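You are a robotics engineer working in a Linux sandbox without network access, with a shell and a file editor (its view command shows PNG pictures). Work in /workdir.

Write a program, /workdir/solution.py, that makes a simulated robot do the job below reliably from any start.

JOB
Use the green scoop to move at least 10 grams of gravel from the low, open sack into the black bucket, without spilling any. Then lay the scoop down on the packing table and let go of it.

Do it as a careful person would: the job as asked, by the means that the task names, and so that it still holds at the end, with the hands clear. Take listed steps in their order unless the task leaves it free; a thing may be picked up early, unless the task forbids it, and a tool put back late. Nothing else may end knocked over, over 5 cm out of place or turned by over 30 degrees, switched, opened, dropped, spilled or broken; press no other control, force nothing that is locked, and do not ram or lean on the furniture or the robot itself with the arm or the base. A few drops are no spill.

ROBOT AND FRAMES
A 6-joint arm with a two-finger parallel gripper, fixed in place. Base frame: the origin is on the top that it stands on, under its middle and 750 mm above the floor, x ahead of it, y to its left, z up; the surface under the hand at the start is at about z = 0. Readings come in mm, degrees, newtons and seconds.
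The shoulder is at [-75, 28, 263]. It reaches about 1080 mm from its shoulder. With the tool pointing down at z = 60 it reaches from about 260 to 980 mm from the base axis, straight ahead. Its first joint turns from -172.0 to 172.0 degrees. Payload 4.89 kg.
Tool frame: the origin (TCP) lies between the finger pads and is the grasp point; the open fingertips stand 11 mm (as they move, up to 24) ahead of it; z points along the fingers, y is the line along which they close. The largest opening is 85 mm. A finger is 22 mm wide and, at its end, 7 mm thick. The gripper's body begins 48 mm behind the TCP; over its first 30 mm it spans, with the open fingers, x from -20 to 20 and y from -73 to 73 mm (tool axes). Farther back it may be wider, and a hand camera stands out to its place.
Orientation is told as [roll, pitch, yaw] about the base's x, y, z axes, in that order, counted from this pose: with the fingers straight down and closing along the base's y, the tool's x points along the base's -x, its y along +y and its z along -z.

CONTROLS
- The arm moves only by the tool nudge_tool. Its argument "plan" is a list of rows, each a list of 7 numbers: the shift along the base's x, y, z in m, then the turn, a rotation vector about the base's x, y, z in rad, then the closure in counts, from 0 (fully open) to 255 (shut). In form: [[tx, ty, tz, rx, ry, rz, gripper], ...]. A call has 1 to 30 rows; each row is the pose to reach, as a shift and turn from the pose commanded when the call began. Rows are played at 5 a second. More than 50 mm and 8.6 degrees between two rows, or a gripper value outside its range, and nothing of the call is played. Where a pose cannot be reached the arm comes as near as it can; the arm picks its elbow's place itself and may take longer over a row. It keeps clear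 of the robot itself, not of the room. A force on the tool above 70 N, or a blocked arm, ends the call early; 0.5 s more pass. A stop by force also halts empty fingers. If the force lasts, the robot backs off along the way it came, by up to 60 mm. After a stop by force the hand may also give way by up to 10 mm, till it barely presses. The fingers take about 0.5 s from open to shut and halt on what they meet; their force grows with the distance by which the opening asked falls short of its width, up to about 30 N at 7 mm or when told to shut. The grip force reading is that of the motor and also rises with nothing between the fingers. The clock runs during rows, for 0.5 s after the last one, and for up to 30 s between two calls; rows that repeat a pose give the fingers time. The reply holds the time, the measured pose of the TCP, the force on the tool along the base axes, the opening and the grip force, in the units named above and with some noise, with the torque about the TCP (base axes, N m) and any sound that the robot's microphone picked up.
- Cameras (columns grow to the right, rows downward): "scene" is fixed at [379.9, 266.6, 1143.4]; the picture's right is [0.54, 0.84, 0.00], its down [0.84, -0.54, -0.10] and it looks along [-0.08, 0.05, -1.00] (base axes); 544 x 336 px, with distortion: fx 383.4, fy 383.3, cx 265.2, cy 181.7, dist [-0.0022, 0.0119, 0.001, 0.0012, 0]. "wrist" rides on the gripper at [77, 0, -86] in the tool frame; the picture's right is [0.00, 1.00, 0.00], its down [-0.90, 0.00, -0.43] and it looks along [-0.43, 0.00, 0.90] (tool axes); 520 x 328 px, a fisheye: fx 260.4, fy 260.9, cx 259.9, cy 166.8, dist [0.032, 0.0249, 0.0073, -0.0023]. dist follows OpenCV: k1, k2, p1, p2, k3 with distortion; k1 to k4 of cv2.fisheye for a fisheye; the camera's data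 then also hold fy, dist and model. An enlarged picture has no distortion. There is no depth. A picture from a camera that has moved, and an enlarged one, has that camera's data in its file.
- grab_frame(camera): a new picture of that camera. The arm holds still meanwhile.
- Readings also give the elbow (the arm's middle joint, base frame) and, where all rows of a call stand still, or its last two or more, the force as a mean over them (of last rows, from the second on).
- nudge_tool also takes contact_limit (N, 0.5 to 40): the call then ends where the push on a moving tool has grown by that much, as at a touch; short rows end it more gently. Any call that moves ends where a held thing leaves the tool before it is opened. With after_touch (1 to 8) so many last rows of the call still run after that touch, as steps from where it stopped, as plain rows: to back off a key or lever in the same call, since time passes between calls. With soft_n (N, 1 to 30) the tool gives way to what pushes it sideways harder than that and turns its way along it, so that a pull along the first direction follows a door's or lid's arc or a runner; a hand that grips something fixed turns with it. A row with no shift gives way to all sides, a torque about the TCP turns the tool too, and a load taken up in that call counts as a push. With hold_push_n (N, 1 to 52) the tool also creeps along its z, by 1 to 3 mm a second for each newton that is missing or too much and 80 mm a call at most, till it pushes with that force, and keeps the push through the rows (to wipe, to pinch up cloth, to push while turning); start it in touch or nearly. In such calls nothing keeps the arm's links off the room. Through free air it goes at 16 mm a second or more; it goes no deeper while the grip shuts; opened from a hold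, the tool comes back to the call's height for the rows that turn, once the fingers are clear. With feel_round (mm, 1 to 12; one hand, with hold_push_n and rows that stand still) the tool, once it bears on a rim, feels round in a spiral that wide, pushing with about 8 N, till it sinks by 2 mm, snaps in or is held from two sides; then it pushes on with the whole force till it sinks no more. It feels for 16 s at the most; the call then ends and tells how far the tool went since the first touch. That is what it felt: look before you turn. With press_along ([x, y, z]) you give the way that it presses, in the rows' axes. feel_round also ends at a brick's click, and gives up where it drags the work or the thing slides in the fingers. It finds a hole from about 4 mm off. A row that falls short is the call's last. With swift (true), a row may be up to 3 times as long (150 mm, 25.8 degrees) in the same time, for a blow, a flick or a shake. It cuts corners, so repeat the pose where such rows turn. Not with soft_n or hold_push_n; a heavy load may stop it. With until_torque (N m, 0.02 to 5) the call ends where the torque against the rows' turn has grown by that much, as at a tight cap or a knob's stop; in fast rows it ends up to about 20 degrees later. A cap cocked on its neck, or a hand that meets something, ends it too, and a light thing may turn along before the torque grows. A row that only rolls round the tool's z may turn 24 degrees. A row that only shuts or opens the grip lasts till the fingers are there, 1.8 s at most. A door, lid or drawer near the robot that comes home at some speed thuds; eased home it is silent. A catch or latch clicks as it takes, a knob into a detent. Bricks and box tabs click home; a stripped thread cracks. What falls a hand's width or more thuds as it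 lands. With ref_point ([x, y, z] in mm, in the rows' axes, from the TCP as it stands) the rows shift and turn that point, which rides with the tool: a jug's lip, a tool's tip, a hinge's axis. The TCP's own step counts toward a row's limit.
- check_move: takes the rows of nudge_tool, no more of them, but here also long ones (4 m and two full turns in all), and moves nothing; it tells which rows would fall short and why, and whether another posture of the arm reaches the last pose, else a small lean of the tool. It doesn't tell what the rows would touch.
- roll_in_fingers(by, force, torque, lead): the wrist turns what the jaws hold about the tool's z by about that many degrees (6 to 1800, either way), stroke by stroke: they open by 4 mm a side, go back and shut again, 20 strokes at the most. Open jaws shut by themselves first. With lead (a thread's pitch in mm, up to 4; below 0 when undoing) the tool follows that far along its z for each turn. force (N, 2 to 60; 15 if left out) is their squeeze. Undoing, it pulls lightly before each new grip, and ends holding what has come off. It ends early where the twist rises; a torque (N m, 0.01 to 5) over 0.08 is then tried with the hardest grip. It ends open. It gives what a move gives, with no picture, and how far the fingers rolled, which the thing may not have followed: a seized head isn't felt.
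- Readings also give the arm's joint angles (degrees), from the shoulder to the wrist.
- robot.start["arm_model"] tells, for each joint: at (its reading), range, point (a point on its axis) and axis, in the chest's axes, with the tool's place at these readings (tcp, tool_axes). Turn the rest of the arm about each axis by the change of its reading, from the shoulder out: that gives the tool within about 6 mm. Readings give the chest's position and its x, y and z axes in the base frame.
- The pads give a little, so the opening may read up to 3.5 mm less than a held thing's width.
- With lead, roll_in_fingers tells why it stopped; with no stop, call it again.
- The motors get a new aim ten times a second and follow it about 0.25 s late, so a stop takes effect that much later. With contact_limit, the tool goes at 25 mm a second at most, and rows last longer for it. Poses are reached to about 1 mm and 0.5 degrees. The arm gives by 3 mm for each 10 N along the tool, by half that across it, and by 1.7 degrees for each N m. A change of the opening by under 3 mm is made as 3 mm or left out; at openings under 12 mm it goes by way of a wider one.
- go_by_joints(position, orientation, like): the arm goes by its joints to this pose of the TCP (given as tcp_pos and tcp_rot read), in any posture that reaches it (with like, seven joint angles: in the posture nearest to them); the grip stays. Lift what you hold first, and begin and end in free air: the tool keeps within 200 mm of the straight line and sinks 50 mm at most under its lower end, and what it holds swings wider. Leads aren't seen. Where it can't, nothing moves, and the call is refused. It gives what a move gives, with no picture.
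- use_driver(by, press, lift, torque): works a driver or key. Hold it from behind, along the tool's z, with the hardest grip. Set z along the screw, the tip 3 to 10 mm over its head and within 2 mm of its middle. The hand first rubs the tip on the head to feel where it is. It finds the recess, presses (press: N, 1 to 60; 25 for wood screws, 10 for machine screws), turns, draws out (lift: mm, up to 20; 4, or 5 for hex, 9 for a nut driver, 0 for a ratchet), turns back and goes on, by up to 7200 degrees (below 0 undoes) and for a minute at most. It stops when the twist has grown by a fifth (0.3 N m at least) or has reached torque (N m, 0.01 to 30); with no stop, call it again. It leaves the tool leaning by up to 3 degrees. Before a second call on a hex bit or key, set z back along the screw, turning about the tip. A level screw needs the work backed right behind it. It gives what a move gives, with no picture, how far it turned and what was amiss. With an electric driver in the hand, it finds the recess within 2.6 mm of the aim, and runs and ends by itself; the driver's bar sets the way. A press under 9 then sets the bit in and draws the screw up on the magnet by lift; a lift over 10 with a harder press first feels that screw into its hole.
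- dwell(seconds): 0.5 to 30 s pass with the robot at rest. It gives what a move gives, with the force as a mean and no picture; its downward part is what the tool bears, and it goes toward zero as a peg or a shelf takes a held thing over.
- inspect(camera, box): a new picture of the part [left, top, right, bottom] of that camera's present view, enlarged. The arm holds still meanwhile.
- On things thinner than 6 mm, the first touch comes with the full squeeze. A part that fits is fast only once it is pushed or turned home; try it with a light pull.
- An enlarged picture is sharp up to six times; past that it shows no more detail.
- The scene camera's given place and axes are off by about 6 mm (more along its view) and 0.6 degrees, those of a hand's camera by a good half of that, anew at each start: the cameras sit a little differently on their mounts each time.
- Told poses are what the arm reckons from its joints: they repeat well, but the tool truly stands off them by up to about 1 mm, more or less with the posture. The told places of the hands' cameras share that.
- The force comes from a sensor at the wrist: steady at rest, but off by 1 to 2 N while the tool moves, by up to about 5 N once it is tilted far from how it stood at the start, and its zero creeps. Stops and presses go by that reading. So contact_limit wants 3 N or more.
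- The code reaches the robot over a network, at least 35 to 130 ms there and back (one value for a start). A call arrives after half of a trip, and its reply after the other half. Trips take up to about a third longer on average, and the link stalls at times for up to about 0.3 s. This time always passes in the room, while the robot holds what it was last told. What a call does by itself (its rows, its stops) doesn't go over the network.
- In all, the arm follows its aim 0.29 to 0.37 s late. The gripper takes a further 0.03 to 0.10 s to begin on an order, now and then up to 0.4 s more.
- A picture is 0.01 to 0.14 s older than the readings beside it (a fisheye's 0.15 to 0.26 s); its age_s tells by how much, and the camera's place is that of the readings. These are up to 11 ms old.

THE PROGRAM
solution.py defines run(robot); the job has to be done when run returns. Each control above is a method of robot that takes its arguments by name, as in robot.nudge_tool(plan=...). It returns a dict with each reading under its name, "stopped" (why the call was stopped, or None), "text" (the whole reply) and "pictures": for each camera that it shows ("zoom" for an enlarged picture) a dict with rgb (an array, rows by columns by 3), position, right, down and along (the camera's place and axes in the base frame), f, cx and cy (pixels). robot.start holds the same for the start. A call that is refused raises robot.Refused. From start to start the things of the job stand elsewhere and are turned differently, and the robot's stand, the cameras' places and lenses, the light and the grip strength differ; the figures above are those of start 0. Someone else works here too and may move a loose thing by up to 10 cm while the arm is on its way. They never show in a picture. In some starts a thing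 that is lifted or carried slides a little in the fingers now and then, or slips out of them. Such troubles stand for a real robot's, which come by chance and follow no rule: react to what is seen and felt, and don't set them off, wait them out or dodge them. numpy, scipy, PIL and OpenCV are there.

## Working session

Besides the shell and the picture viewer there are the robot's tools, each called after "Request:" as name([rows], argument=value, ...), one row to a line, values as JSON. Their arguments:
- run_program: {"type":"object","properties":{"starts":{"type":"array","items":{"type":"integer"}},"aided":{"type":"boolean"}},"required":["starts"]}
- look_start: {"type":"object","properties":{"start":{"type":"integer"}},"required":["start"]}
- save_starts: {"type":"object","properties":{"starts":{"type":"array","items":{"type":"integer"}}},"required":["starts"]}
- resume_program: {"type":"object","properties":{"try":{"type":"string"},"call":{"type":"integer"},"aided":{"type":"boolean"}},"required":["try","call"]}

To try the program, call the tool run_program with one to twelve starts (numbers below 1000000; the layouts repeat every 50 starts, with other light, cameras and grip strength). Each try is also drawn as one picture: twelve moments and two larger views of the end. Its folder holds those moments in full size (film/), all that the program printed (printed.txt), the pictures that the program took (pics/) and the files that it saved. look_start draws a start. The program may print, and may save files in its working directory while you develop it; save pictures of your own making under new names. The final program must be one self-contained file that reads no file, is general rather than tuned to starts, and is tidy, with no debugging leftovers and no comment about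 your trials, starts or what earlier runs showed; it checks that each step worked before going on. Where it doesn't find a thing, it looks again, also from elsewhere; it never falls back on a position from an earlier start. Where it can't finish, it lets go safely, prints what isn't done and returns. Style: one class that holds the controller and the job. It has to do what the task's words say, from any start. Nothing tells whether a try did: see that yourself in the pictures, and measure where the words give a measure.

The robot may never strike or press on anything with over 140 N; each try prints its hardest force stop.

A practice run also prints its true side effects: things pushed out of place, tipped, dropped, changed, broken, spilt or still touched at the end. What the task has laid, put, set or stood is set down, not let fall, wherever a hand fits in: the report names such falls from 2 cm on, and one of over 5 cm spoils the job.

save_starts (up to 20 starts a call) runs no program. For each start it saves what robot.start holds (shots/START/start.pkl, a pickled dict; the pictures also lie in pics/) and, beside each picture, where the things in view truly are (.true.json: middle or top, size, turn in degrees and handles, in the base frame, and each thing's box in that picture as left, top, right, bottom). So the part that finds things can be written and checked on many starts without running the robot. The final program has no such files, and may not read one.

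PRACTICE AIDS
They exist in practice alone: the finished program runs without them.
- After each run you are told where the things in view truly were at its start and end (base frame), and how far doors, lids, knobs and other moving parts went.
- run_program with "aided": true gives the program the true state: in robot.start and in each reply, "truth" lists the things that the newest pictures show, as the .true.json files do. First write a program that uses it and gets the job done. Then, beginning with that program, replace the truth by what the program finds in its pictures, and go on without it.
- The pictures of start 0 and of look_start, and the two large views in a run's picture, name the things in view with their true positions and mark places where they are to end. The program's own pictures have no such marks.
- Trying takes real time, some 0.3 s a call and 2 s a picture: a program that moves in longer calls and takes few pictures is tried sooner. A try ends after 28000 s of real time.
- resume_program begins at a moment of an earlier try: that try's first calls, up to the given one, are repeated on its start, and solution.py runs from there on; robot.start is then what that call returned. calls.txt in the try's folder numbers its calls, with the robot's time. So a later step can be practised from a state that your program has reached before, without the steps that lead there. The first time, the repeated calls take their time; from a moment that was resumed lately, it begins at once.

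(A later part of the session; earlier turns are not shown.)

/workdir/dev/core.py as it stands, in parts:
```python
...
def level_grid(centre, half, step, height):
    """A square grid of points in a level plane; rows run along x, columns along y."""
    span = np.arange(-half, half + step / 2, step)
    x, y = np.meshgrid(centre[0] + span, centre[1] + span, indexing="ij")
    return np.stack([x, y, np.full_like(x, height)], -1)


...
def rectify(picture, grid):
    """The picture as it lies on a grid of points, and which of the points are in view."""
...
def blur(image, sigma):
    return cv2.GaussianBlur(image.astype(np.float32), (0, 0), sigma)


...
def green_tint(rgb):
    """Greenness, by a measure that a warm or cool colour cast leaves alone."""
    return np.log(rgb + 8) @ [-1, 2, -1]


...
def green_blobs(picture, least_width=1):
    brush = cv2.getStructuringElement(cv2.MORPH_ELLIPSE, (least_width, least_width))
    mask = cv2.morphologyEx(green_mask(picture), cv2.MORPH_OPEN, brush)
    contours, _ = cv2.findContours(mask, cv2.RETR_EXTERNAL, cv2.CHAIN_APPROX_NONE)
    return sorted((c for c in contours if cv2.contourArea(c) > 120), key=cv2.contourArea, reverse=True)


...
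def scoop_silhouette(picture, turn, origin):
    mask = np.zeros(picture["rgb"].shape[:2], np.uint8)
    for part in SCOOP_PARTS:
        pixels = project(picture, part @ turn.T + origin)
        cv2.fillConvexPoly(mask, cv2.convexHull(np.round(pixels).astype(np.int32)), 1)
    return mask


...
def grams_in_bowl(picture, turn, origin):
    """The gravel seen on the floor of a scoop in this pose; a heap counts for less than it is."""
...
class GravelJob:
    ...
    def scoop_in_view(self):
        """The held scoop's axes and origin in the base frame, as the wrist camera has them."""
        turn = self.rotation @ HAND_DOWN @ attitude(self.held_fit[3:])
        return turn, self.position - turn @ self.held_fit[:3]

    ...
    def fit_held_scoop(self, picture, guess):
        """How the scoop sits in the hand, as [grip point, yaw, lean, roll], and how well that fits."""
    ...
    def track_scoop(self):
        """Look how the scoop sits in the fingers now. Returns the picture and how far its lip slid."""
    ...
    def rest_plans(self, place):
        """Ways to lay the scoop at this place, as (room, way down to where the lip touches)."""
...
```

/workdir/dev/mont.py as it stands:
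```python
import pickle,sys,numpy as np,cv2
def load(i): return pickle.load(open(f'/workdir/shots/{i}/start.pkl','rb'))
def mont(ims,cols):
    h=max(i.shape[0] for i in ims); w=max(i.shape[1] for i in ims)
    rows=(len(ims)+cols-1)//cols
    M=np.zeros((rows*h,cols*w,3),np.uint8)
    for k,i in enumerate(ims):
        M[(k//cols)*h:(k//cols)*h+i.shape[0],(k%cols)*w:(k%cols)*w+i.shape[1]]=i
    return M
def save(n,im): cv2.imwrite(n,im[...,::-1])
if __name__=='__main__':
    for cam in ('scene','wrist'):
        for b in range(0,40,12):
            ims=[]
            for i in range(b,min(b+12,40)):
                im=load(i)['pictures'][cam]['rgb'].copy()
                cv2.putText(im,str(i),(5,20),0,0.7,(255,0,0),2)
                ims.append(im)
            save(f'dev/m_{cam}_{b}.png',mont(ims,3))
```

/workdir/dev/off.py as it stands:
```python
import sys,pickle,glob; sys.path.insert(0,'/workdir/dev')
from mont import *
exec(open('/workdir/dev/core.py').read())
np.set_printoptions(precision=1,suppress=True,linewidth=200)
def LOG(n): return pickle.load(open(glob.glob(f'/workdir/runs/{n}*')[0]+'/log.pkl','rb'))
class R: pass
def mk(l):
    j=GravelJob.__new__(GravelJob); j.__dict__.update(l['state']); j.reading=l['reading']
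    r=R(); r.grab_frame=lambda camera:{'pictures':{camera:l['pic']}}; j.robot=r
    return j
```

Request:
run_program(starts=[4,7,9,10,11,12,13,14], aided=true)

```text
start 4: the program ran to its end; ended at 53 s after 52 calls; force stops 0; side effects: none; picture: runs/017_start4/film.png
truly, at the start (base frame, mm): plastic scoop middle [27.0, 443.0, 21.0], turned 68.0 degrees; open gravel sack middle [566.0, 413.0, 68.0], turned -90.0 degrees; bucket middle [267.0, 291.0, 105.0], turned 171.0 degrees; packing table top top [294.0, -68.0, 0.0], turned -90.0 degrees; bucket handle middle [284.0, 395.0, 184.0], turned to 93.0 degrees (shut 93.0, open -93.0); right near flap middle [320.0, 736.0, 200.0], turned to 0.1 degrees (shut 90.0, open 0.0)
truly, at the end (base frame, mm): plastic scoop middle [26.0, 444.0, 21.0], turned 68.0 degrees; open gravel sack middle [566.0, 413.0, 68.0], turned -90.0 degrees; bucket middle [267.0, 291.0, 105.0], turned 171.0 degrees; packing table top top [294.0, -68.0, 0.0], turned -90.0 degrees; bucket handle middle [284.0, 395.0, 184.0], turned to 93.0 degrees (shut 93.0, open -93.0); tape strip middle [278.0, 633.0, 52.0], turned -79.0 degrees
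truly, parts that move: bucket handle turns from 93 (shut) to -93 (open) degrees: 93 at the start, 93 to 93 on the way, 93 at the end; right near flap turns from 90 (shut) to 0 (open) degrees: 0.1 at the start, 0.1 to 0.1 on the way, 0.1 at the end; right lower flap turns from 90 (shut) to 0 (open) degrees: 0 at the start, 0 to 0 on the way, 0 at the end; right upper flap turns from 90 (shut) to 0 (open) degrees: 0.4 at the start, 0.4 to 0.4 on the way, 0.4 at the end; right far flap turns from 90 (shut) to 0 (open) degrees: 0 at the start, 0 to 0 on the way, 0 at the end; box near wall turns from 0 (shut) to 90 (open) degrees: -0 at the start, -0 to -0 on the way, -0 at the end; tape roll turns from 0 (shut) to 360 (open) degrees: -0 at the start, -0 to -0 on the way, -0 at the end
Trouble: a pose is out of reach.
Trouble: a pose is out of reach.
Trouble: a pose is out of reach.
Trouble: a pose is out of reach.
Not done: less than 10 g of gravel was seen in the bucket.
loads [] digs 0 delivered 0.0

start 7: the program ran to its end; ended at 137 s after 88 calls; force stops 0; side effects: none; picture: runs/017_start7/film.png
truly, at the start (base frame, mm): plastic scoop middle [194.0, 576.0, 21.0], turned -3.0 degrees; open gravel sack middle [566.0, 463.0, 68.0], turned -90.0 degrees; bucket middle [266.0, 363.0, 105.0], turned 161.0 degrees; packing table top top [294.0, -18.0, 0.0], turned -90.0 degrees; bucket handle middle [301.0, 463.0, 184.0], turned to 93.0 degrees (shut 93.0, open -93.0)
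truly, at the end (base frame, mm): plastic scoop middle [208.0, 608.0, 21.0], turned -26.0 degrees; open gravel sack middle [566.0, 463.0, 68.0], turned -90.0 degrees; bucket middle [266.0, 363.0, 105.0], turned 161.0 degrees; packing table top top [294.0, -18.0, 0.0], turned -90.0 degrees; bucket handle middle [301.0, 463.0, 184.0], turned to 93.0 degrees (shut 93.0, open -93.0); right near flap middle [320.0, 786.0, 200.0], turned to 0.1 degrees (shut 90.0, open 0.0); right lower flap middle [366.0, 787.0, 197.0], turned to 0.0 degrees (shut 90.0, open 0.0); box near wall middle [319.0, 858.0, 200.0], turned to -0.0 degrees (shut 0.0, open 90.0); tape roll middle [337.0, 694.0, 46.0], turned to -0.0 degrees (shut 0.0, open 360.0); top flat box middle [365.0, 858.0, 197.0], turned -89.0 degrees; tape dispenser middle [319.0, 691.0, 27.0], turned -79.0 degrees; left near flap middle [319.0, 930.0, 200.0], turned to 0.1 degrees (shut 90.0, open 0.0); flat cardboard box middle [423.0, 855.0, 192.0], turned -91.0 degrees; flat cardboard box middle [420.0, 858.0, 186.0], turned -89.0 degrees; flat cardboard box middle [418.0, 858.0, 179.0], turned -90.0 degrees; flat cardboard box middle [415.0, 854.0, 167.0], turned -90.0 degrees
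truly, parts that move: bucket handle turns from 93 (shut) to -93 (open) degrees: 93 at the start, 93 to 93 on the way, 93 at the end; right near flap turns from 90 (shut) to 0 (open) degrees: 0.1 at the start, 0.1 to 0.1 on the way, 0.1 at the end; right lower flap turns from 90 (shut) to 0 (open) degrees: 0 at the start, 0 to 0 on the way, 0 at the end; tape roll turns from 0 (shut) to 360 (open) degrees: -0 at the start, -0 to -0 on the way, -0 at the end; right upper flap turns from 90 (shut) to 0 (open) degrees: 0.4 at the start, 0.4 to 0.4 on the way, 0.4 at the end; right far flap turns from 90 (shut) to 0 (open) degrees: 0 at the start, 0 to 0 on the way, 0 at the end; box near wall turns from 0 (shut) to 90 (open) degrees: -0 at the start, -0 to -0 on the way, -0 at the end; left near flap turns from 90 (shut) to 0 (open) degrees: 0.1 at the start, 0.1 to 0.1 on the way, 0.1 at the end
loads ['26.7'] digs 1 delivered 70.5

start 9: the program ran to its end; ended at 140 s after 83 calls; force stops 0; side effects: none; picture: runs/017_start9/film.png
truly, at the start (base frame, mm): plastic scoop middle [141.0, 522.0, 21.0], turned -14.0 degrees; open gravel sack middle [566.0, 463.0, 68.0], turned -90.0 degrees; bucket middle [300.0, 310.0, 105.0], turned -90.0 degrees; packing table top top [294.0, -18.0, 0.0], turned -90.0 degrees; bucket handle middle [194.0, 310.0, 184.0], turned to 93.0 degrees (shut 93.0, open -93.0); right near flap middle [320.0, 786.0, 200.0], turned to 0.1 degrees (shut 90.0, open 0.0); right lower flap middle [366.0, 787.0, 197.0], turned to 0.0 degrees (shut 90.0, open 0.0); box near wall middle [319.0, 858.0, 200.0], turned to -0.0 degrees (shut 0.0, open 90.0)
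truly, at the end (base frame, mm): plastic scoop middle [141.0, 523.0, 21.0], turned -15.0 degrees; open gravel sack middle [566.0, 463.0, 68.0], turned -90.0 degrees; bucket middle [300.0, 310.0, 105.0], turned -90.0 degrees; packing table top top [294.0, -18.0, 0.0], turned -90.0 degrees; bucket handle middle [194.0, 310.0, 184.0], turned to 93.0 degrees (shut 93.0, open -93.0); tape strip middle [278.0, 683.0, 52.0], turned -79.0 degrees; right near flap middle [320.0, 786.0, 200.0], turned to 0.1 degrees (shut 90.0, open 0.0); right lower flap middle [366.0, 787.0, 197.0], turned to 0.0 degrees (shut 90.0, open 0.0); tape roll middle [337.0, 694.0, 46.0], turned to -0.0 degrees (shut 0.0, open 360.0); twisted tape scrap middle [165.0, 768.0, 3.0], turned -112.0 degrees; tape dispenser middle [319.0, 691.0, 27.0], turned -79.0 degrees; box near wall middle [319.0, 858.0, 200.0], turned to -0.0 degrees (shut 0.0, open 90.0); top flat box middle [365.0, 858.0, 197.0], turned -89.0 degrees
truly, parts that move: bucket handle turns from 93 (shut) to -93 (open) degrees: 93 at the start, 93 to 93 on the way, 93 at the end; right near flap turns from 90 (shut) to 0 (open) degrees: 0.1 at the start, 0.1 to 0.1 on the way, 0.1 at the end; right lower flap turns from 90 (shut) to 0 (open) degrees: 0 at the start, 0 to 0 on the way, 0 at the end; box near wall turns from 0 (shut) to 90 (open) degrees: -0 at the start, -0 to -0 on the way, -0 at the end; right upper flap turns from 90 (shut) to 0 (open) degrees: 0.4 at the start, 0.4 to 0.4 on the way, 0.4 at the end; right far flap turns from 90 (shut) to 0 (open) degrees: 0 at the start, 0 to 0 on the way, 0 at the end; tape roll turns from 0 (shut) to 360 (open) degrees: -0 at the start, -0 to -0 on the way, -0 at the end;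 left near flap turns from 90 (shut) to 0 (open) degrees: 0.1 at the start, 0.1 to 0.1 on the way, 0.1 at the end
loads ['63.6'] digs 1 delivered 97.5

start 10: the program ran to its end; ended at 131 s after 86 calls; force stops 0; side effects: none; picture: runs/017_start10/film.png
truly, at the start (base frame, mm): plastic scoop middle [80.0, 512.0, 21.0], turned 172.0 degrees; open gravel sack middle [566.0, 463.0, 68.0], turned -90.0 degrees; bucket middle [300.0, 310.0, 105.0], turned -90.0 degrees; packing table top top [294.0, -18.0, 0.0], turned -90.0 degrees; sack collar middle [659.0, 464.0, 166.0], its own corners [[567.0, 616.0, 131.0], [566.0, 314.0, 131.0], [694.0, 382.0, 226.0], [692.0, 563.0, 211.0]], 18% lying open; bucket handle middle [194.0, 310.0, 184.0], turned to 93.0 degrees (shut 93.0, open -93.0); right upper flap middle [482.0, 788.0, 200.0], turned to 0.4 degrees (shut 90.0, open 0.0); right far flap middle [528.0, 788.0, 197.0], turned to 0.0 degrees (shut 90.0, open 0.0); right lower flap middle [366.0, 787.0, 197.0], turned to 0.0 degrees (shut 90.0, open 0.0); small glass tank middle [628.0, 228.0, 83.0], turned -90.0 degrees; right near flap middle [320.0, 786.0, 200.0], turned to 0.1 degrees (shut 90.0, open 0.0)
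truly, at the end (base frame, mm): plastic scoop middle [80.0, 517.0, 21.0], turned 172.0 degrees; open gravel sack middle [566.0, 463.0, 68.0], turned -90.0 degrees; bucket middle [300.0, 310.0, 105.0], turned -90.0 degrees; packing table top top [294.0, -18.0, 0.0], turned -90.0 degrees; bucket handle middle [194.0, 310.0, 184.0], turned to 93.0 degrees (shut 93.0, open -93.0); right near flap middle [320.0, 786.0, 200.0], turned to 0.1 degrees (shut 90.0, open 0.0); right lower flap middle [366.0, 787.0, 197.0], turned to 0.0 degrees (shut 90.0, open 0.0); tape roll middle [337.0, 694.0, 46.0], turned to -0.0 degrees (shut 0.0, open 360.0); tape dispenser middle [319.0, 691.0, 27.0], turned -79.0 degrees; twisted tape scrap middle [165.0, 768.0, 3.0], turned -112.0 degrees; box near wall middle [319.0, 858.0, 200.0], turned to -0.0 degrees (shut 0.0, open 90.0); top flat box middle [365.0, 858.0, 197.0], turned -89.0 degrees
truly, parts that move: bucket handle turns from 93 (shut) to -93 (open) degrees: 93 at the start, 93 to 93 on the way, 93 at the end; right upper flap turns from 90 (shut) to 0 (open) degrees: 0.4 at the start, 0.4 to 0.4 on the way, 0.4 at the end; right far flap turns from 90 (shut) to 0 (open) degrees: 0 at the start, 0 to 0 on the way, 0 at the end; right lower flap turns from 90 (shut) to 0 (open) degrees: 0 at the start, 0 to 0 on the way, 0 at the end; right near flap turns from 90 (shut) to 0 (open) degrees: 0.1 at the start, 0.1 to 0.1 on the way, 0.1 at the end; box upper wall turns from 0 (shut) to 90 (open) degrees: 0 at the start, 0 to 0 on the way, 0 at the end; box near wall turns from 0 (shut) to 90 (open) degrees: -0 at the start, -0 to -0 on the way, -0 at the end; tape roll turns from 0 (shut) to 360 (open) degrees: -0 at the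 start, -0 to -0 on the way, -0 at the end
loads ['31.8'] digs 1 delivered 66.0

start 11: the program ran to its end; ended at 137 s after 100 calls; force stops 0; side effects: none; picture: runs/017_start11/film.png
truly, at the start (base frame, mm): plastic scoop middle [53.0, 442.0, 21.0], turned -127.0 degrees; open gravel sack middle [566.0, 414.0, 68.0], turned -90.0 degrees; bucket middle [300.0, 260.0, 105.0], turned -90.0 degrees; packing table top top [294.0, -67.0, 0.0], turned -90.0 degrees; bucket handle middle [194.0, 260.0, 184.0], turned to 93.0 degrees (shut 93.0, open -93.0); sack collar middle [659.0, 414.0, 166.0], its own corners [[567.0, 566.0, 131.0], [566.0, 264.0, 131.0], [694.0, 332.0, 226.0], [692.0, 514.0, 211.0]], 18% lying open; small glass tank middle [628.0, 178.0, 83.0], turned -90.0 degrees; polythene bag middle [410.0, 36.0, 35.0]; polythene bag middle [404.0, 36.0, 32.0]; polythene bag middle [406.0, 40.0, 28.0]; small glass tank middle [640.0, 63.0, 83.0], turned -90.0 degrees; polythene bag pack middle [407.0, 40.0, 20.0], turned -91.0 degrees; polythene bag pack middle [387.0, 53.0, 7.0], turned -91.0 degrees
truly, at the end (base frame, mm): plastic scoop middle [44.0, 342.0, 21.0], turned -129.0 degrees; open gravel sack middle [566.0, 414.0, 68.0], turned -90.0 degrees; bucket middle [300.0, 260.0, 105.0], turned -90.0 degrees; packing table top top [294.0, -67.0, 0.0], turned -90.0 degrees; bucket handle middle [194.0, 260.0, 184.0], turned to 93.0 degrees (shut 93.0, open -93.0)
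truly, parts that move: bucket handle turns from 93 (shut) to -93 (open) degrees: 93 at the start, 93 to 93 on the way, 93 at the end; right upper flap turns from 90 (shut) to 0 (open) degrees: 0.4 at the start, 0.4 to 0.4 on the way, 0.4 at the end; right lower flap turns from 90 (shut) to 0 (open) degrees: 0 at the start, 0 to 0 on the way, 0 at the end; right near flap turns from 90 (shut) to 0 (open) degrees: 0.1 at the start, 0.1 to 0.1 on the way, 0.1 at the end; right far flap turns from 90 (shut) to 0 (open) degrees: 0 at the start, 0 to 0 on the way, 0 at the end; tape roll turns from 0 (shut) to 360 (open) degrees: -0 at the start, -0 to -0 on the way, -0 at the end; box near wall turns from 0 (shut) to 90 (open) degrees: -0 at the start, -0 to -0 on the way, -0 at the end; on/off key slides from 0 (shut) to 2 (open) mm: -0 at the start, -0 to -0 on the way, -0 at the end
loads ['59.1'] digs 1 delivered 84.0

start 12: the program ran to its end; ended at 162 s after 97 calls; force stops 0; side effects: none; picture: runs/017_start12/film.png
truly, at the start (base frame, mm): plastic scoop middle [213.0, 541.0, 21.0], turned -12.0 degrees; open gravel sack middle [566.0, 463.0, 68.0], turned -90.0 degrees; bucket middle [300.0, 310.0, 105.0], turned -90.0 degrees; packing table top top [294.0, -18.0, 0.0], turned -90.0 degrees; right near flap middle [320.0, 786.0, 200.0], turned to 0.1 degrees (shut 90.0, open 0.0); bucket handle middle [194.0, 310.0, 184.0], turned to 93.0 degrees (shut 93.0, open -93.0); box near wall middle [319.0, 858.0, 200.0], turned to -0.0 degrees (shut 0.0, open 90.0); right lower flap middle [366.0, 787.0, 197.0], turned to 0.0 degrees (shut 90.0, open 0.0); twisted tape scrap middle [165.0, 768.0, 3.0], turned -112.0 degrees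; tape roll middle [337.0, 694.0, 46.0], turned to -0.0 degrees (shut 0.0, open 360.0)
truly, at the end (base frame, mm): plastic scoop middle [243.0, 539.0, 21.0], turned -37.0 degrees; open gravel sack middle [566.0, 463.0, 68.0], turned -90.0 degrees; bucket middle [300.0, 310.0, 105.0], turned -90.0 degrees; packing table top top [294.0, -18.0, 0.0], turned -90.0 degrees; right near flap middle [320.0, 786.0, 200.0], turned to 0.1 degrees (shut 90.0, open 0.0); bucket handle middle [194.0, 310.0, 184.0], turned to 93.0 degrees (shut 93.0, open -93.0); right lower flap middle [366.0, 787.0, 197.0], turned to 0.0 degrees (shut 90.0, open 0.0); tape roll middle [337.0, 694.0, 46.0], turned to -0.0 degrees (shut 0.0, open 360.0); tape dispenser middle [319.0, 691.0, 27.0], turned -79.0 degrees; box near wall middle [319.0, 858.0, 200.0], turned to -0.0 degrees (shut 0.0, open 90.0); top flat box middle [365.0, 858.0, 197.0], turned -89.0 degrees; right upper flap middle [482.0, 788.0, 200.0], turned to 0.4 degrees (shut 90.0, open 0.0); flat cardboard box middle [423.0, 855.0, 192.0], turned -91.0 degrees; flat cardboard box middle [420.0, 858.0, 186.0], turned -89.0 degrees; flat cardboard box middle [415.0, 854.0, 167.0], turned -90.0 degrees; flat cardboard box middle [418.0, 858.0, 179.0], turned -90.0 degrees
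truly, parts that move: right near flap turns from 90 (shut) to 0 (open) degrees: 0.1 at the start, 0.1 to 0.1 on the way, 0.1 at the end; bucket handle turns from 93 (shut) to -93 (open) degrees: 93 at the start, 93 to 93 on the way, 93 at the end; box near wall turns from 0 (shut) to 90 (open) degrees: -0 at the start, -0 to -0 on the way, -0 at the end; right lower flap turns from 90 (shut) to 0 (open) degrees: 0 at the start, 0 to 0 on the way, 0 at the end; tape roll turns from 0 (shut) to 360 (open) degrees: -0 at the start, -0 to -0 on the way, -0 at the end; right upper flap turns from 90 (shut) to 0 (open) degrees: 0.4 at the start, 0.4 to 0.4 on the way, 0.4 at the end; right far flap turns from 90 (shut) to 0 (open) degrees: 0 at the start, 0 to 0 on the way, 0 at the end; box upper wall turns from 0 (shut) to 90 (open) degrees: 0 at the start, 0 to 0 on the way, 0 at the end
loads ['23.2'] digs 2 delivered 78.0

start 13: the program ran to its end; ended at 359 s after 196 calls; force stops 0; side effects: none; picture: runs/017_start13/film.png
truly, at the start (base frame, mm): plastic scoop middle [100.0, 561.0, 21.0], turned -120.0 degrees; open gravel sack middle [566.0, 414.0, 68.0], turned -90.0 degrees; bucket middle [300.0, 260.0, 105.0], turned -90.0 degrees; packing table top top [294.0, -67.0, 0.0], turned -90.0 degrees; small glass tank middle [628.0, 178.0, 83.0], turned -90.0 degrees; small glass tank middle [640.0, 63.0, 83.0], turned -90.0 degrees; sack collar middle [659.0, 414.0, 166.0], its own corners [[567.0, 566.0, 131.0], [566.0, 264.0, 131.0], [694.0, 332.0, 226.0], [692.0, 514.0, 211.0]], 18% lying open; polythene bag middle [410.0, 36.0, 35.0]; polythene bag middle [404.0, 36.0, 32.0]; polythene bag middle [406.0, 40.0, 28.0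]; polythene bag pack middle [407.0, 40.0, 20.0], turned -91.0 degrees; polythene bag pack middle [387.0, 53.0, 7.0], turned -91.0 degrees; bucket handle middle [194.0, 260.0, 184.0], turned to 93.0 degrees (shut 93.0, open -93.0); sewn gravel sack middle [586.0, -219.0, 195.0], turned -97.0 degrees
truly, at the end (base frame, mm): plastic scoop middle [38.0, 515.0, 21.0], turned -118.0 degrees; open gravel sack middle [566.0, 414.0, 68.0], turned -90.0 degrees; bucket middle [300.0, 260.0, 105.0], turned -90.0 degrees; packing table top top [294.0, -67.0, 0.0], turned -90.0 degrees; bucket handle middle [194.0, 260.0, 184.0], turned to 93.0 degrees (shut 93.0, open -93.0); right near flap middle [320.0, 736.0, 200.0], turned to 0.1 degrees (shut 90.0, open 0.0); twisted tape scrap middle [165.0, 718.0, 3.0], turned -112.0 degrees; right lower flap middle [366.0, 737.0, 197.0], turned to 0.0 degrees (shut 90.0, open 0.0); box near wall middle [319.0, 808.0, 200.0], turned to -0.0 degrees (shut 0.0, open 90.0); tape roll middle [337.0, 644.0, 46.0], turned to -0.0 degrees (shut 0.0, open 360.0); tape dispenser middle [319.0, 641.0, 27.0], turned -79.0 degrees; left near flap middle [318.0, 880.0, 200.0], turned to 0.1 degrees (shut 90.0, open 0.0)
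truly, parts that move: bucket handle turns from 93 (shut) to -93 (open) degrees: 93 at the start, 93 to 93 on the way, 93 at the end; right upper flap turns from 90 (shut) to 0 (open) degrees: 0.4 at the start, 0.4 to 0.4 on the way, 0.4 at the end; right lower flap turns from 90 (shut) to 0 (open) degrees: 0 at the start, 0 to 0 on the way, 0 at the end; right near flap turns from 90 (shut) to 0 (open) degrees: 0.1 at the start, 0.1 to 0.1 on the way, 0.1 at the end; right far flap turns from 90 (shut) to 0 (open) degrees: 0 at the start, 0 to 0 on the way, 0 at the end; box near wall turns from 0 (shut) to 90 (open) degrees: -0 at the start, -0 to -0 on the way, -0 at the end; left near flap turns from 90 (shut) to 0 (open) degrees: 0.1 at the start, 0.1 to 0.1 on the way, 0.1 at the end; tape roll turns from 0 (shut) to 360 (open) degrees: -0 at the start, -0 to -0 on the way, -0 at the end
Trouble: the scoop could not be emptied.
Trouble: the scoop could not be emptied.
Trouble: the scoop could not be emptied.
Trouble: the scoop could not be emptied.
Not done: less than 10 g of gravel was seen in the bucket.
loads ['63.8'] digs 1 delivered 0.0

start 14: the program ran to its end; ended at 143 s after 85 calls; force stops 0; side effects: none; picture: runs/017_start14/film.png
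truly, at the start (base frame, mm): plastic scoop middle [41.0, 544.0, 21.0], turned 31.0 degrees; open gravel sack middle [566.0, 463.0, 68.0], turned -90.0 degrees; bucket middle [300.0, 310.0, 105.0], turned -90.0 degrees; packing table top top [294.0, -18.0, 0.0], turned -90.0 degrees; right near flap middle [320.0, 786.0, 200.0], turned to 0.1 degrees (shut 90.0, open 0.0); right lower flap middle [366.0, 787.0, 197.0], turned to 0.0 degrees (shut 90.0, open 0.0); bucket handle middle [194.0, 310.0, 184.0], turned to 93.0 degrees (shut 93.0, open -93.0); box near wall middle [319.0, 858.0, 200.0], turned to -0.0 degrees (shut 0.0, open 90.0); tape roll middle [337.0, 694.0, 46.0], turned to -0.0 degrees (shut 0.0, open 360.0); top flat box middle [365.0, 858.0, 197.0], turned -89.0 degrees; right upper flap middle [482.0, 788.0, 200.0], turned to 0.4 degrees (shut 90.0, open 0.0); tape dispenser middle [319.0, 691.0, 27.0], turned -79.0 degrees; flat cardboard box middle [423.0, 855.0, 192.0], turned -91.0 degrees; flat cardboard box middle [420.0, 858.0, 186.0], turned -89.0 degrees; flat cardboard box middle [418.0, 858.0, 179.0], turned -90.0 degrees; flat cardboard box middle [415.0, 854.0, 167.0], turned -90.0 degrees
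truly, at the end (base frame, mm): plastic scoop middle [41.0, 545.0, 21.0], turned 31.0 degrees; open gravel sack middle [566.0, 463.0, 68.0], turned -90.0 degrees; bucket middle [300.0, 310.0, 105.0], turned -90.0 degrees; packing table top top [294.0, -18.0, 0.0], turned -90.0 degrees; bucket handle middle [194.0, 310.0, 184.0], turned to 93.0 degrees (shut 93.0, open -93.0); twisted tape scrap middle [165.0, 768.0, 3.0], turned -112.0 degrees; right near flap middle [320.0, 786.0, 200.0], turned to 0.1 degrees (shut 90.0, open 0.0)
truly, parts that move: right near flap turns from 90 (shut) to 0 (open) degrees: 0.1 at the start, 0.1 to 0.1 on the way, 0.1 at the end; right lower flap turns from 90 (shut) to 0 (open) degrees: 0 at the start, 0 to 0 on the way, 0 at the end; bucket handle turns from 93 (shut) to -93 (open) degrees: 93 at the start, 93 to 93 on the way, 93 at the end; box near wall turns from 0 (shut) to 90 (open) degrees: -0 at the start, -0 to -0 on the way, -0 at the end; tape roll turns from 0 (shut) to 360 (open) degrees: -0 at the start, -0 to -0 on the way, -0 at the end; right upper flap turns from 90 (shut) to 0 (open) degrees: 0.4 at the start, 0.4 to 0.4 on the way, 0.4 at the end; right far flap turns from 90 (shut) to 0 (open) degrees: 0 at the start, 0 to 0 on the way, 0 at the end; left near flap turns from 90 (shut) to 0 (open) degrees: 0.1 at the start, 0.1 to 0.1 on the way, 0.1 at the end
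loads ['37.0'] digs 1 delivered 84.0
```

```bash
cd /workdir; grep -E "^check|DONE" runs/017_start4/trace.txt | cut -c1-200 | head -7; grep -E "^check" runs/017_start7/trace.txt runs/017_start12/trace.txt | cut -c1-200 | head; cat > dev/t13.py <<'EOF'
from off import *
ims=[];raw=[]
for s,k in ((13,'pour'),(7,'fill_scoop'),(12,'fill_scoop')):
    L=LOG(f'017_start{s}'); idx=[i for i,l in enumerate(L) if l['tag']==k]
    i=idx[1] if k=='pour' else idx[-1]
    j=mk(L[i]); p=j.track_scoop()[0]; turn,origin=j.scoop_in_view(); print(s,i,grams_in_bowl(p,turn,origin),j.lean,j.grip_point)
    floor = level_grid((62, 0), 45, 0.5, 7.0)[:, 30:-30]
    image, seen = rectify({key: p[key] for key in p if key != "hidden"}, floor @ turn.T + origin)
    tint = green_tint(blur(image, 1)); stony = (tint < min(0.19, 0.55 * np.percentile(tint, 90))) & seen; print(np.percentile(tint,[5,50,90]).round(2).tolist())
    im=image.astype(np.uint8); m=im.copy(); m[stony]=(255,0,0); ims.append(cv2.resize(np.hstack([im,m]),None,fx=1.5,fy=1.5)); raw.append(p['rgb'])
save('/workdir/dev/a.png',mont(raw+ims,3))
for s in (7,12):
    L=LOG(f'017_start{s}'); l=[l for l in L if l['tag']=='lay_down'][0]; j=mk(l); print(j.scoop,j.lean,[round(r[0]) for r in j.rest_plans(j.scoop)],j.sack)
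EOF
cd dev; python3 t13.py
```

```text
DONE survey 8.4 () None load 0.0 delivered 0.0 lean 0.0 scoop None {'centre': array([581.8, 408.3, 120.5]), 'back': np.float64(-0.13679969911448597), 'half': array([ 97.9, 148.6])}
DONE take_scoop 34.5 () None load 0.0 delivered 0.0 lean -0.0 scoop [ 27.4 449.4  68.7] 
check would fall short: row 16, 17 (row 16: joint 6 at its end (1 is at the shoulder); short by 17.0 mm and 386.0 degrees; another posture of the arm reaches the last pose)
check would fall short: row 16, 17 (row 16: joint 6 at its end (1 is at the shoulder); short by 17.0 mm and 386.0 degrees; another posture of the arm reaches the last pose)
check would fall short: row 16, 17 (row 16: joint 6 at its end (1 is at the shoulder); short by 17.0 mm and 386.0 degrees; another posture of the arm reaches the last pose)
check would fall short: row 16, 17 (row 16: joint 6 at its end (1 is at the shoulder); short by 17.0 mm and 386.0 degrees; another posture of the arm reaches the last pose)
check would fall short: row 16, 17 (row 16: joint 6 at its end (1 is at the shoulder); short by 17.0 mm and 386.0 degrees; another posture of the arm reaches the last pose)
runs/017_start7/trace.txt:check would fall short: row 20, 21, 22, 23 (row 20: the arm would meet the robot's body; short by 28.0 mm and 17.0 degrees; another posture of the arm reaches the last pose)
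runs/017_start7/trace.txt:check would fall short: row 20, 21, 22, 23 (row 20: the arm would meet the robot's body; short by 28.0 mm and 17.0 degrees; another posture of the arm reaches the last pose)
runs/017_start7/trace.txt:check would fall short: row 20, 21, 22, 23 (row 20: the arm would meet the robot's body; short by 33.0 mm and 20.0 degrees; another posture of the arm reaches the last pose)
runs/017_start7/trace.txt:check would fall short: row 20, 21, 22, 23 (row 20: the arm would meet the robot's body; short by 33.0 mm and 20.0 degrees; another posture of the arm reaches the last pose)
13 28 42.325 69.15657065561652 [-42.4   0.   47.3]
[-0.74, 0.27, 0.37]
7 19 26.683333333333334 43.37235127068238 [-49.7   0.   29. ]
[0.07, 0.34, 0.38]
12 25 23.191666666666666 45.5935428304239 [-51.5   0.   25.8]
[0.1, 0.35, 0.42]
[201.3 578.1  -1.5] 46.16100470232194 [-20, -8, 2, 11] {'centre': array([580.1, 457.4, 114.5]), 'back': np.float64(2.57973180603426), 'half': array([ 99. , 148.7])}
[219.5 542.7 -11.6] 45.5935428304239 [-1, -4, 3, 10] {'centre': array([581.1, 455.2, 120.5]), 'back': np.float64(2.502028806150199), 'half': array([100. , 150.1])}
```

View /workdir/dev/a.png

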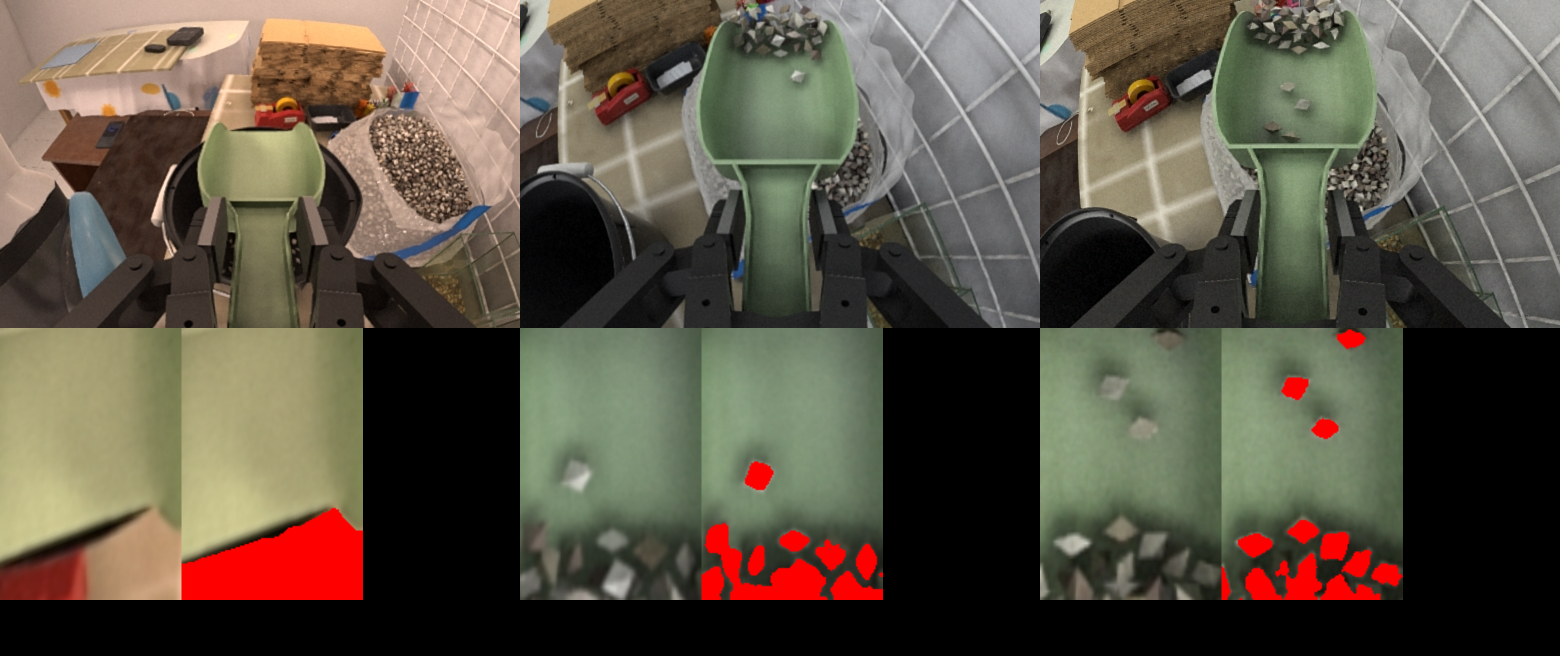

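```bash
cd /workdir; grep -E "^track" runs/017_start13/trace.txt | sed -n '1,15p;42,50p' | cut -c7-170; cat > dev/t18.py <<'EOF'
from off import *
L=LOG('017_start13'); ims=[]
for i in (25,26,27,28,len(L)-3,len(L)-2):
    j=mk(L[i]); p=L[i]['pic']; f,q=j.fit_held_scoop(p,j.held_fit); print(i,L[i]['tag'],f-j.fit_bias,round(q,2),L[i]['reading']['opening']); j.held_fit=f
    im=p['rgb'].copy(); c,_=cv2.findContours(scoop_silhouette(p,*j.scoop_in_view()),0,1); cv2.drawContours(im,c,-1,(255,0,0),1); cv2.drawContours(im,green_blobs(p,9)[:1],-1,(0,0,255),1); ims.append(im)
save('/workdir/dev/a.png',mont(ims,3))
EOF
cd dev; python3 t18.py
```

```text
17 take_scoop [-46.2   0.   37.9] 22.0 q 0.9 slid 5.5 lip [-18.4 410.6 282.2] pitch -3.0 c [ 41.7 522.3 295.1] ([43.0, 524.0, 296.0], -118.0, 1)
18 fill_scoop [-46.2   0.   37.9] 22.0 q 0.78 slid 0.9 lip [431.2 573.3 294.1] pitch -0.0 c [403.1 450.4 313.6] ([402.0, 450.0, 315.0], 78.0, 2)
19 dig [-41.7   0.   43.1] 17.3 q 0.72 slid 8.8 lip [563.2 331.5 191.9] pitch 32.3 c [541.8 237.8 275.7] ([542.0, 241.0, 277.0], 78.0, 39)
20 dig [-43.8   0.   41.5] 62.0 q 0.86 slid 130.0 lip [582.8 417.1  70.1] pitch 37.3 c [563.1 331.  161.9] ([562.0, 325.0, 166.0], 77.0, 42)
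21 dig [-42.8   0.   47.6] 68.2 q 0.8 slid 25.0 lip [585.9 430.8  69. ] pitch 40.2 c [567.3 349.3 165.2] ([566.0, 342.0, 170.0], 77.0, 46)
22 dig [-43.5   0.   51.4] 73.1 q 0.76 slid 18.5 lip [588.7 443.2 112.5] pitch 30.9 c [566.9 347.5 193.9] ([566.0, 343.0, 197.0], 77.0, 35)
23 dig [-43.5   0.   51.4] 73.1 q 0.68 slid 0.5 lip [589.1 444.7 177. ] pitch 18.0 c [563.7 333.8 234.5] ([563.0, 330.0, 237.0], 77.0, 21)
24 fill_scoop [-46.9   0.   44.8] 79.0 q 0.63 slid 11.1 lip [583.1 418.5 276.1] pitch 5.9 c [555.6 298.2 308.4] ([554.0, 293.0, 308.0], 77.0, 3)
25 hover_over_bucket [-45.2   0.   47.7] 69.9 q 0.73 slid 25.0 lip [296.7 309.1 314.8] pitch -9.1 c [308.1 182.1 314.1] ([309.0, 176.0, 307.0], 95.0, 2)
26 hover_over_bucket [-40.4   0.   46.8] 67.2 q 0.73 slid 9.1 lip [297.1 304.8 245. ] pitch 9.4 c [307.9 184.2 284.8] ([308.0, 178.0, 278.0], 95.0, 18)
27 pour [-40.4   0.   46.8] 67.2 q 0.63 slid 1.1 lip [301. 258. 180.] pitch 60.0 c [305.1 212.1 298.9] ([306.0, 203.0, 299.0], 95.0, 69)
28 pour [-42.4   0.   47.3] 69.2 q 0.69 slid 6.3 lip [297.  303.1 283.8] pitch 1.9 c [308.1 178.3 307.5] ([309.0, 173.0, 302.0], 95.0, 9)
29 pour [-42.4   0.   47.3] 69.2 q 0.62 slid 4.4 lip [301. 258. 180.] pitch 60.0 c [305.1 212.1 298.9] ([306.0, 205.0, 300.0], 95.0, 67)
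30 pour [-42.4   0.   47.3] 69.2 q 0.73 slid 1.3 lip [297.  302.8 290. ] pitch 0.0 c [308.2 177.3 309.5] ([309.0, 172.0, 304.0], 95.0, 7)
31 pour [-42.4   0.   47.3] 69.2 q 0.63 slid 3.5 lip [301. 258. 180.] pitch 60.0 c [305.1 212.1 298.9] ([306.0, 205.0, 301.0], 95.0, 67)
59 lay_down [-42.4   0.   47.3] 69.2 q 0.63 slid 3.8 lip [-24.5 398.2  67. ] pitch 44.2 c [ 11.7 466.  168.8] ([16.0, 473.0, 168.0], -118.0, 51)
60 lay_down [-29.2   0.   52.6] 30.8 q 0.79 slid 103.0 lip [-14.9 416.2  15.2] pitch 5.8 c [ 43.3 525.   47.4] ([44.0, 527.0, 39.0], -118.0, 9)
61 lay_down [-24.6   0.   58.7] 15.4 q 0.94 slid 36.5 lip [-18.4 409.6  22. ] pitch -9.6 c [ 41.7 522.   20.1] ([42.0, 523.0, 20.0], -118.0, 12)
62 lay_down [-24.6   0.   58.7] 15.4 q 0.94 slid 0.1 lip [-20.6 405.5  28. ] pitch -9.6 c [ 39.5 517.9  26.1] ([39.0, 518.0, 24.0], -118.0, 12)
25 hover_over_bucket [-45.2   4.5  47.7 -16.2  69.9   3.5] 0.73 36.6
26 hover_over_bucket [-40.4   4.4  46.8 -16.1  67.2   3.9] 0.73 36.6
27 pour [-41.5   6.7  46.5 -22.1  67.5   5.7] 0.63 36.6
28 pour [-42.4   5.   47.3 -17.7  69.2   4.1] 0.69 36.6
61 lay_down [-24.6  -0.9  58.7   0.1  15.4  -2.6] 0.94 36.6
62 lay_down [-24.5  -0.7  58.6  -0.1  15.4  -2.3] 0.94 36.6
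```

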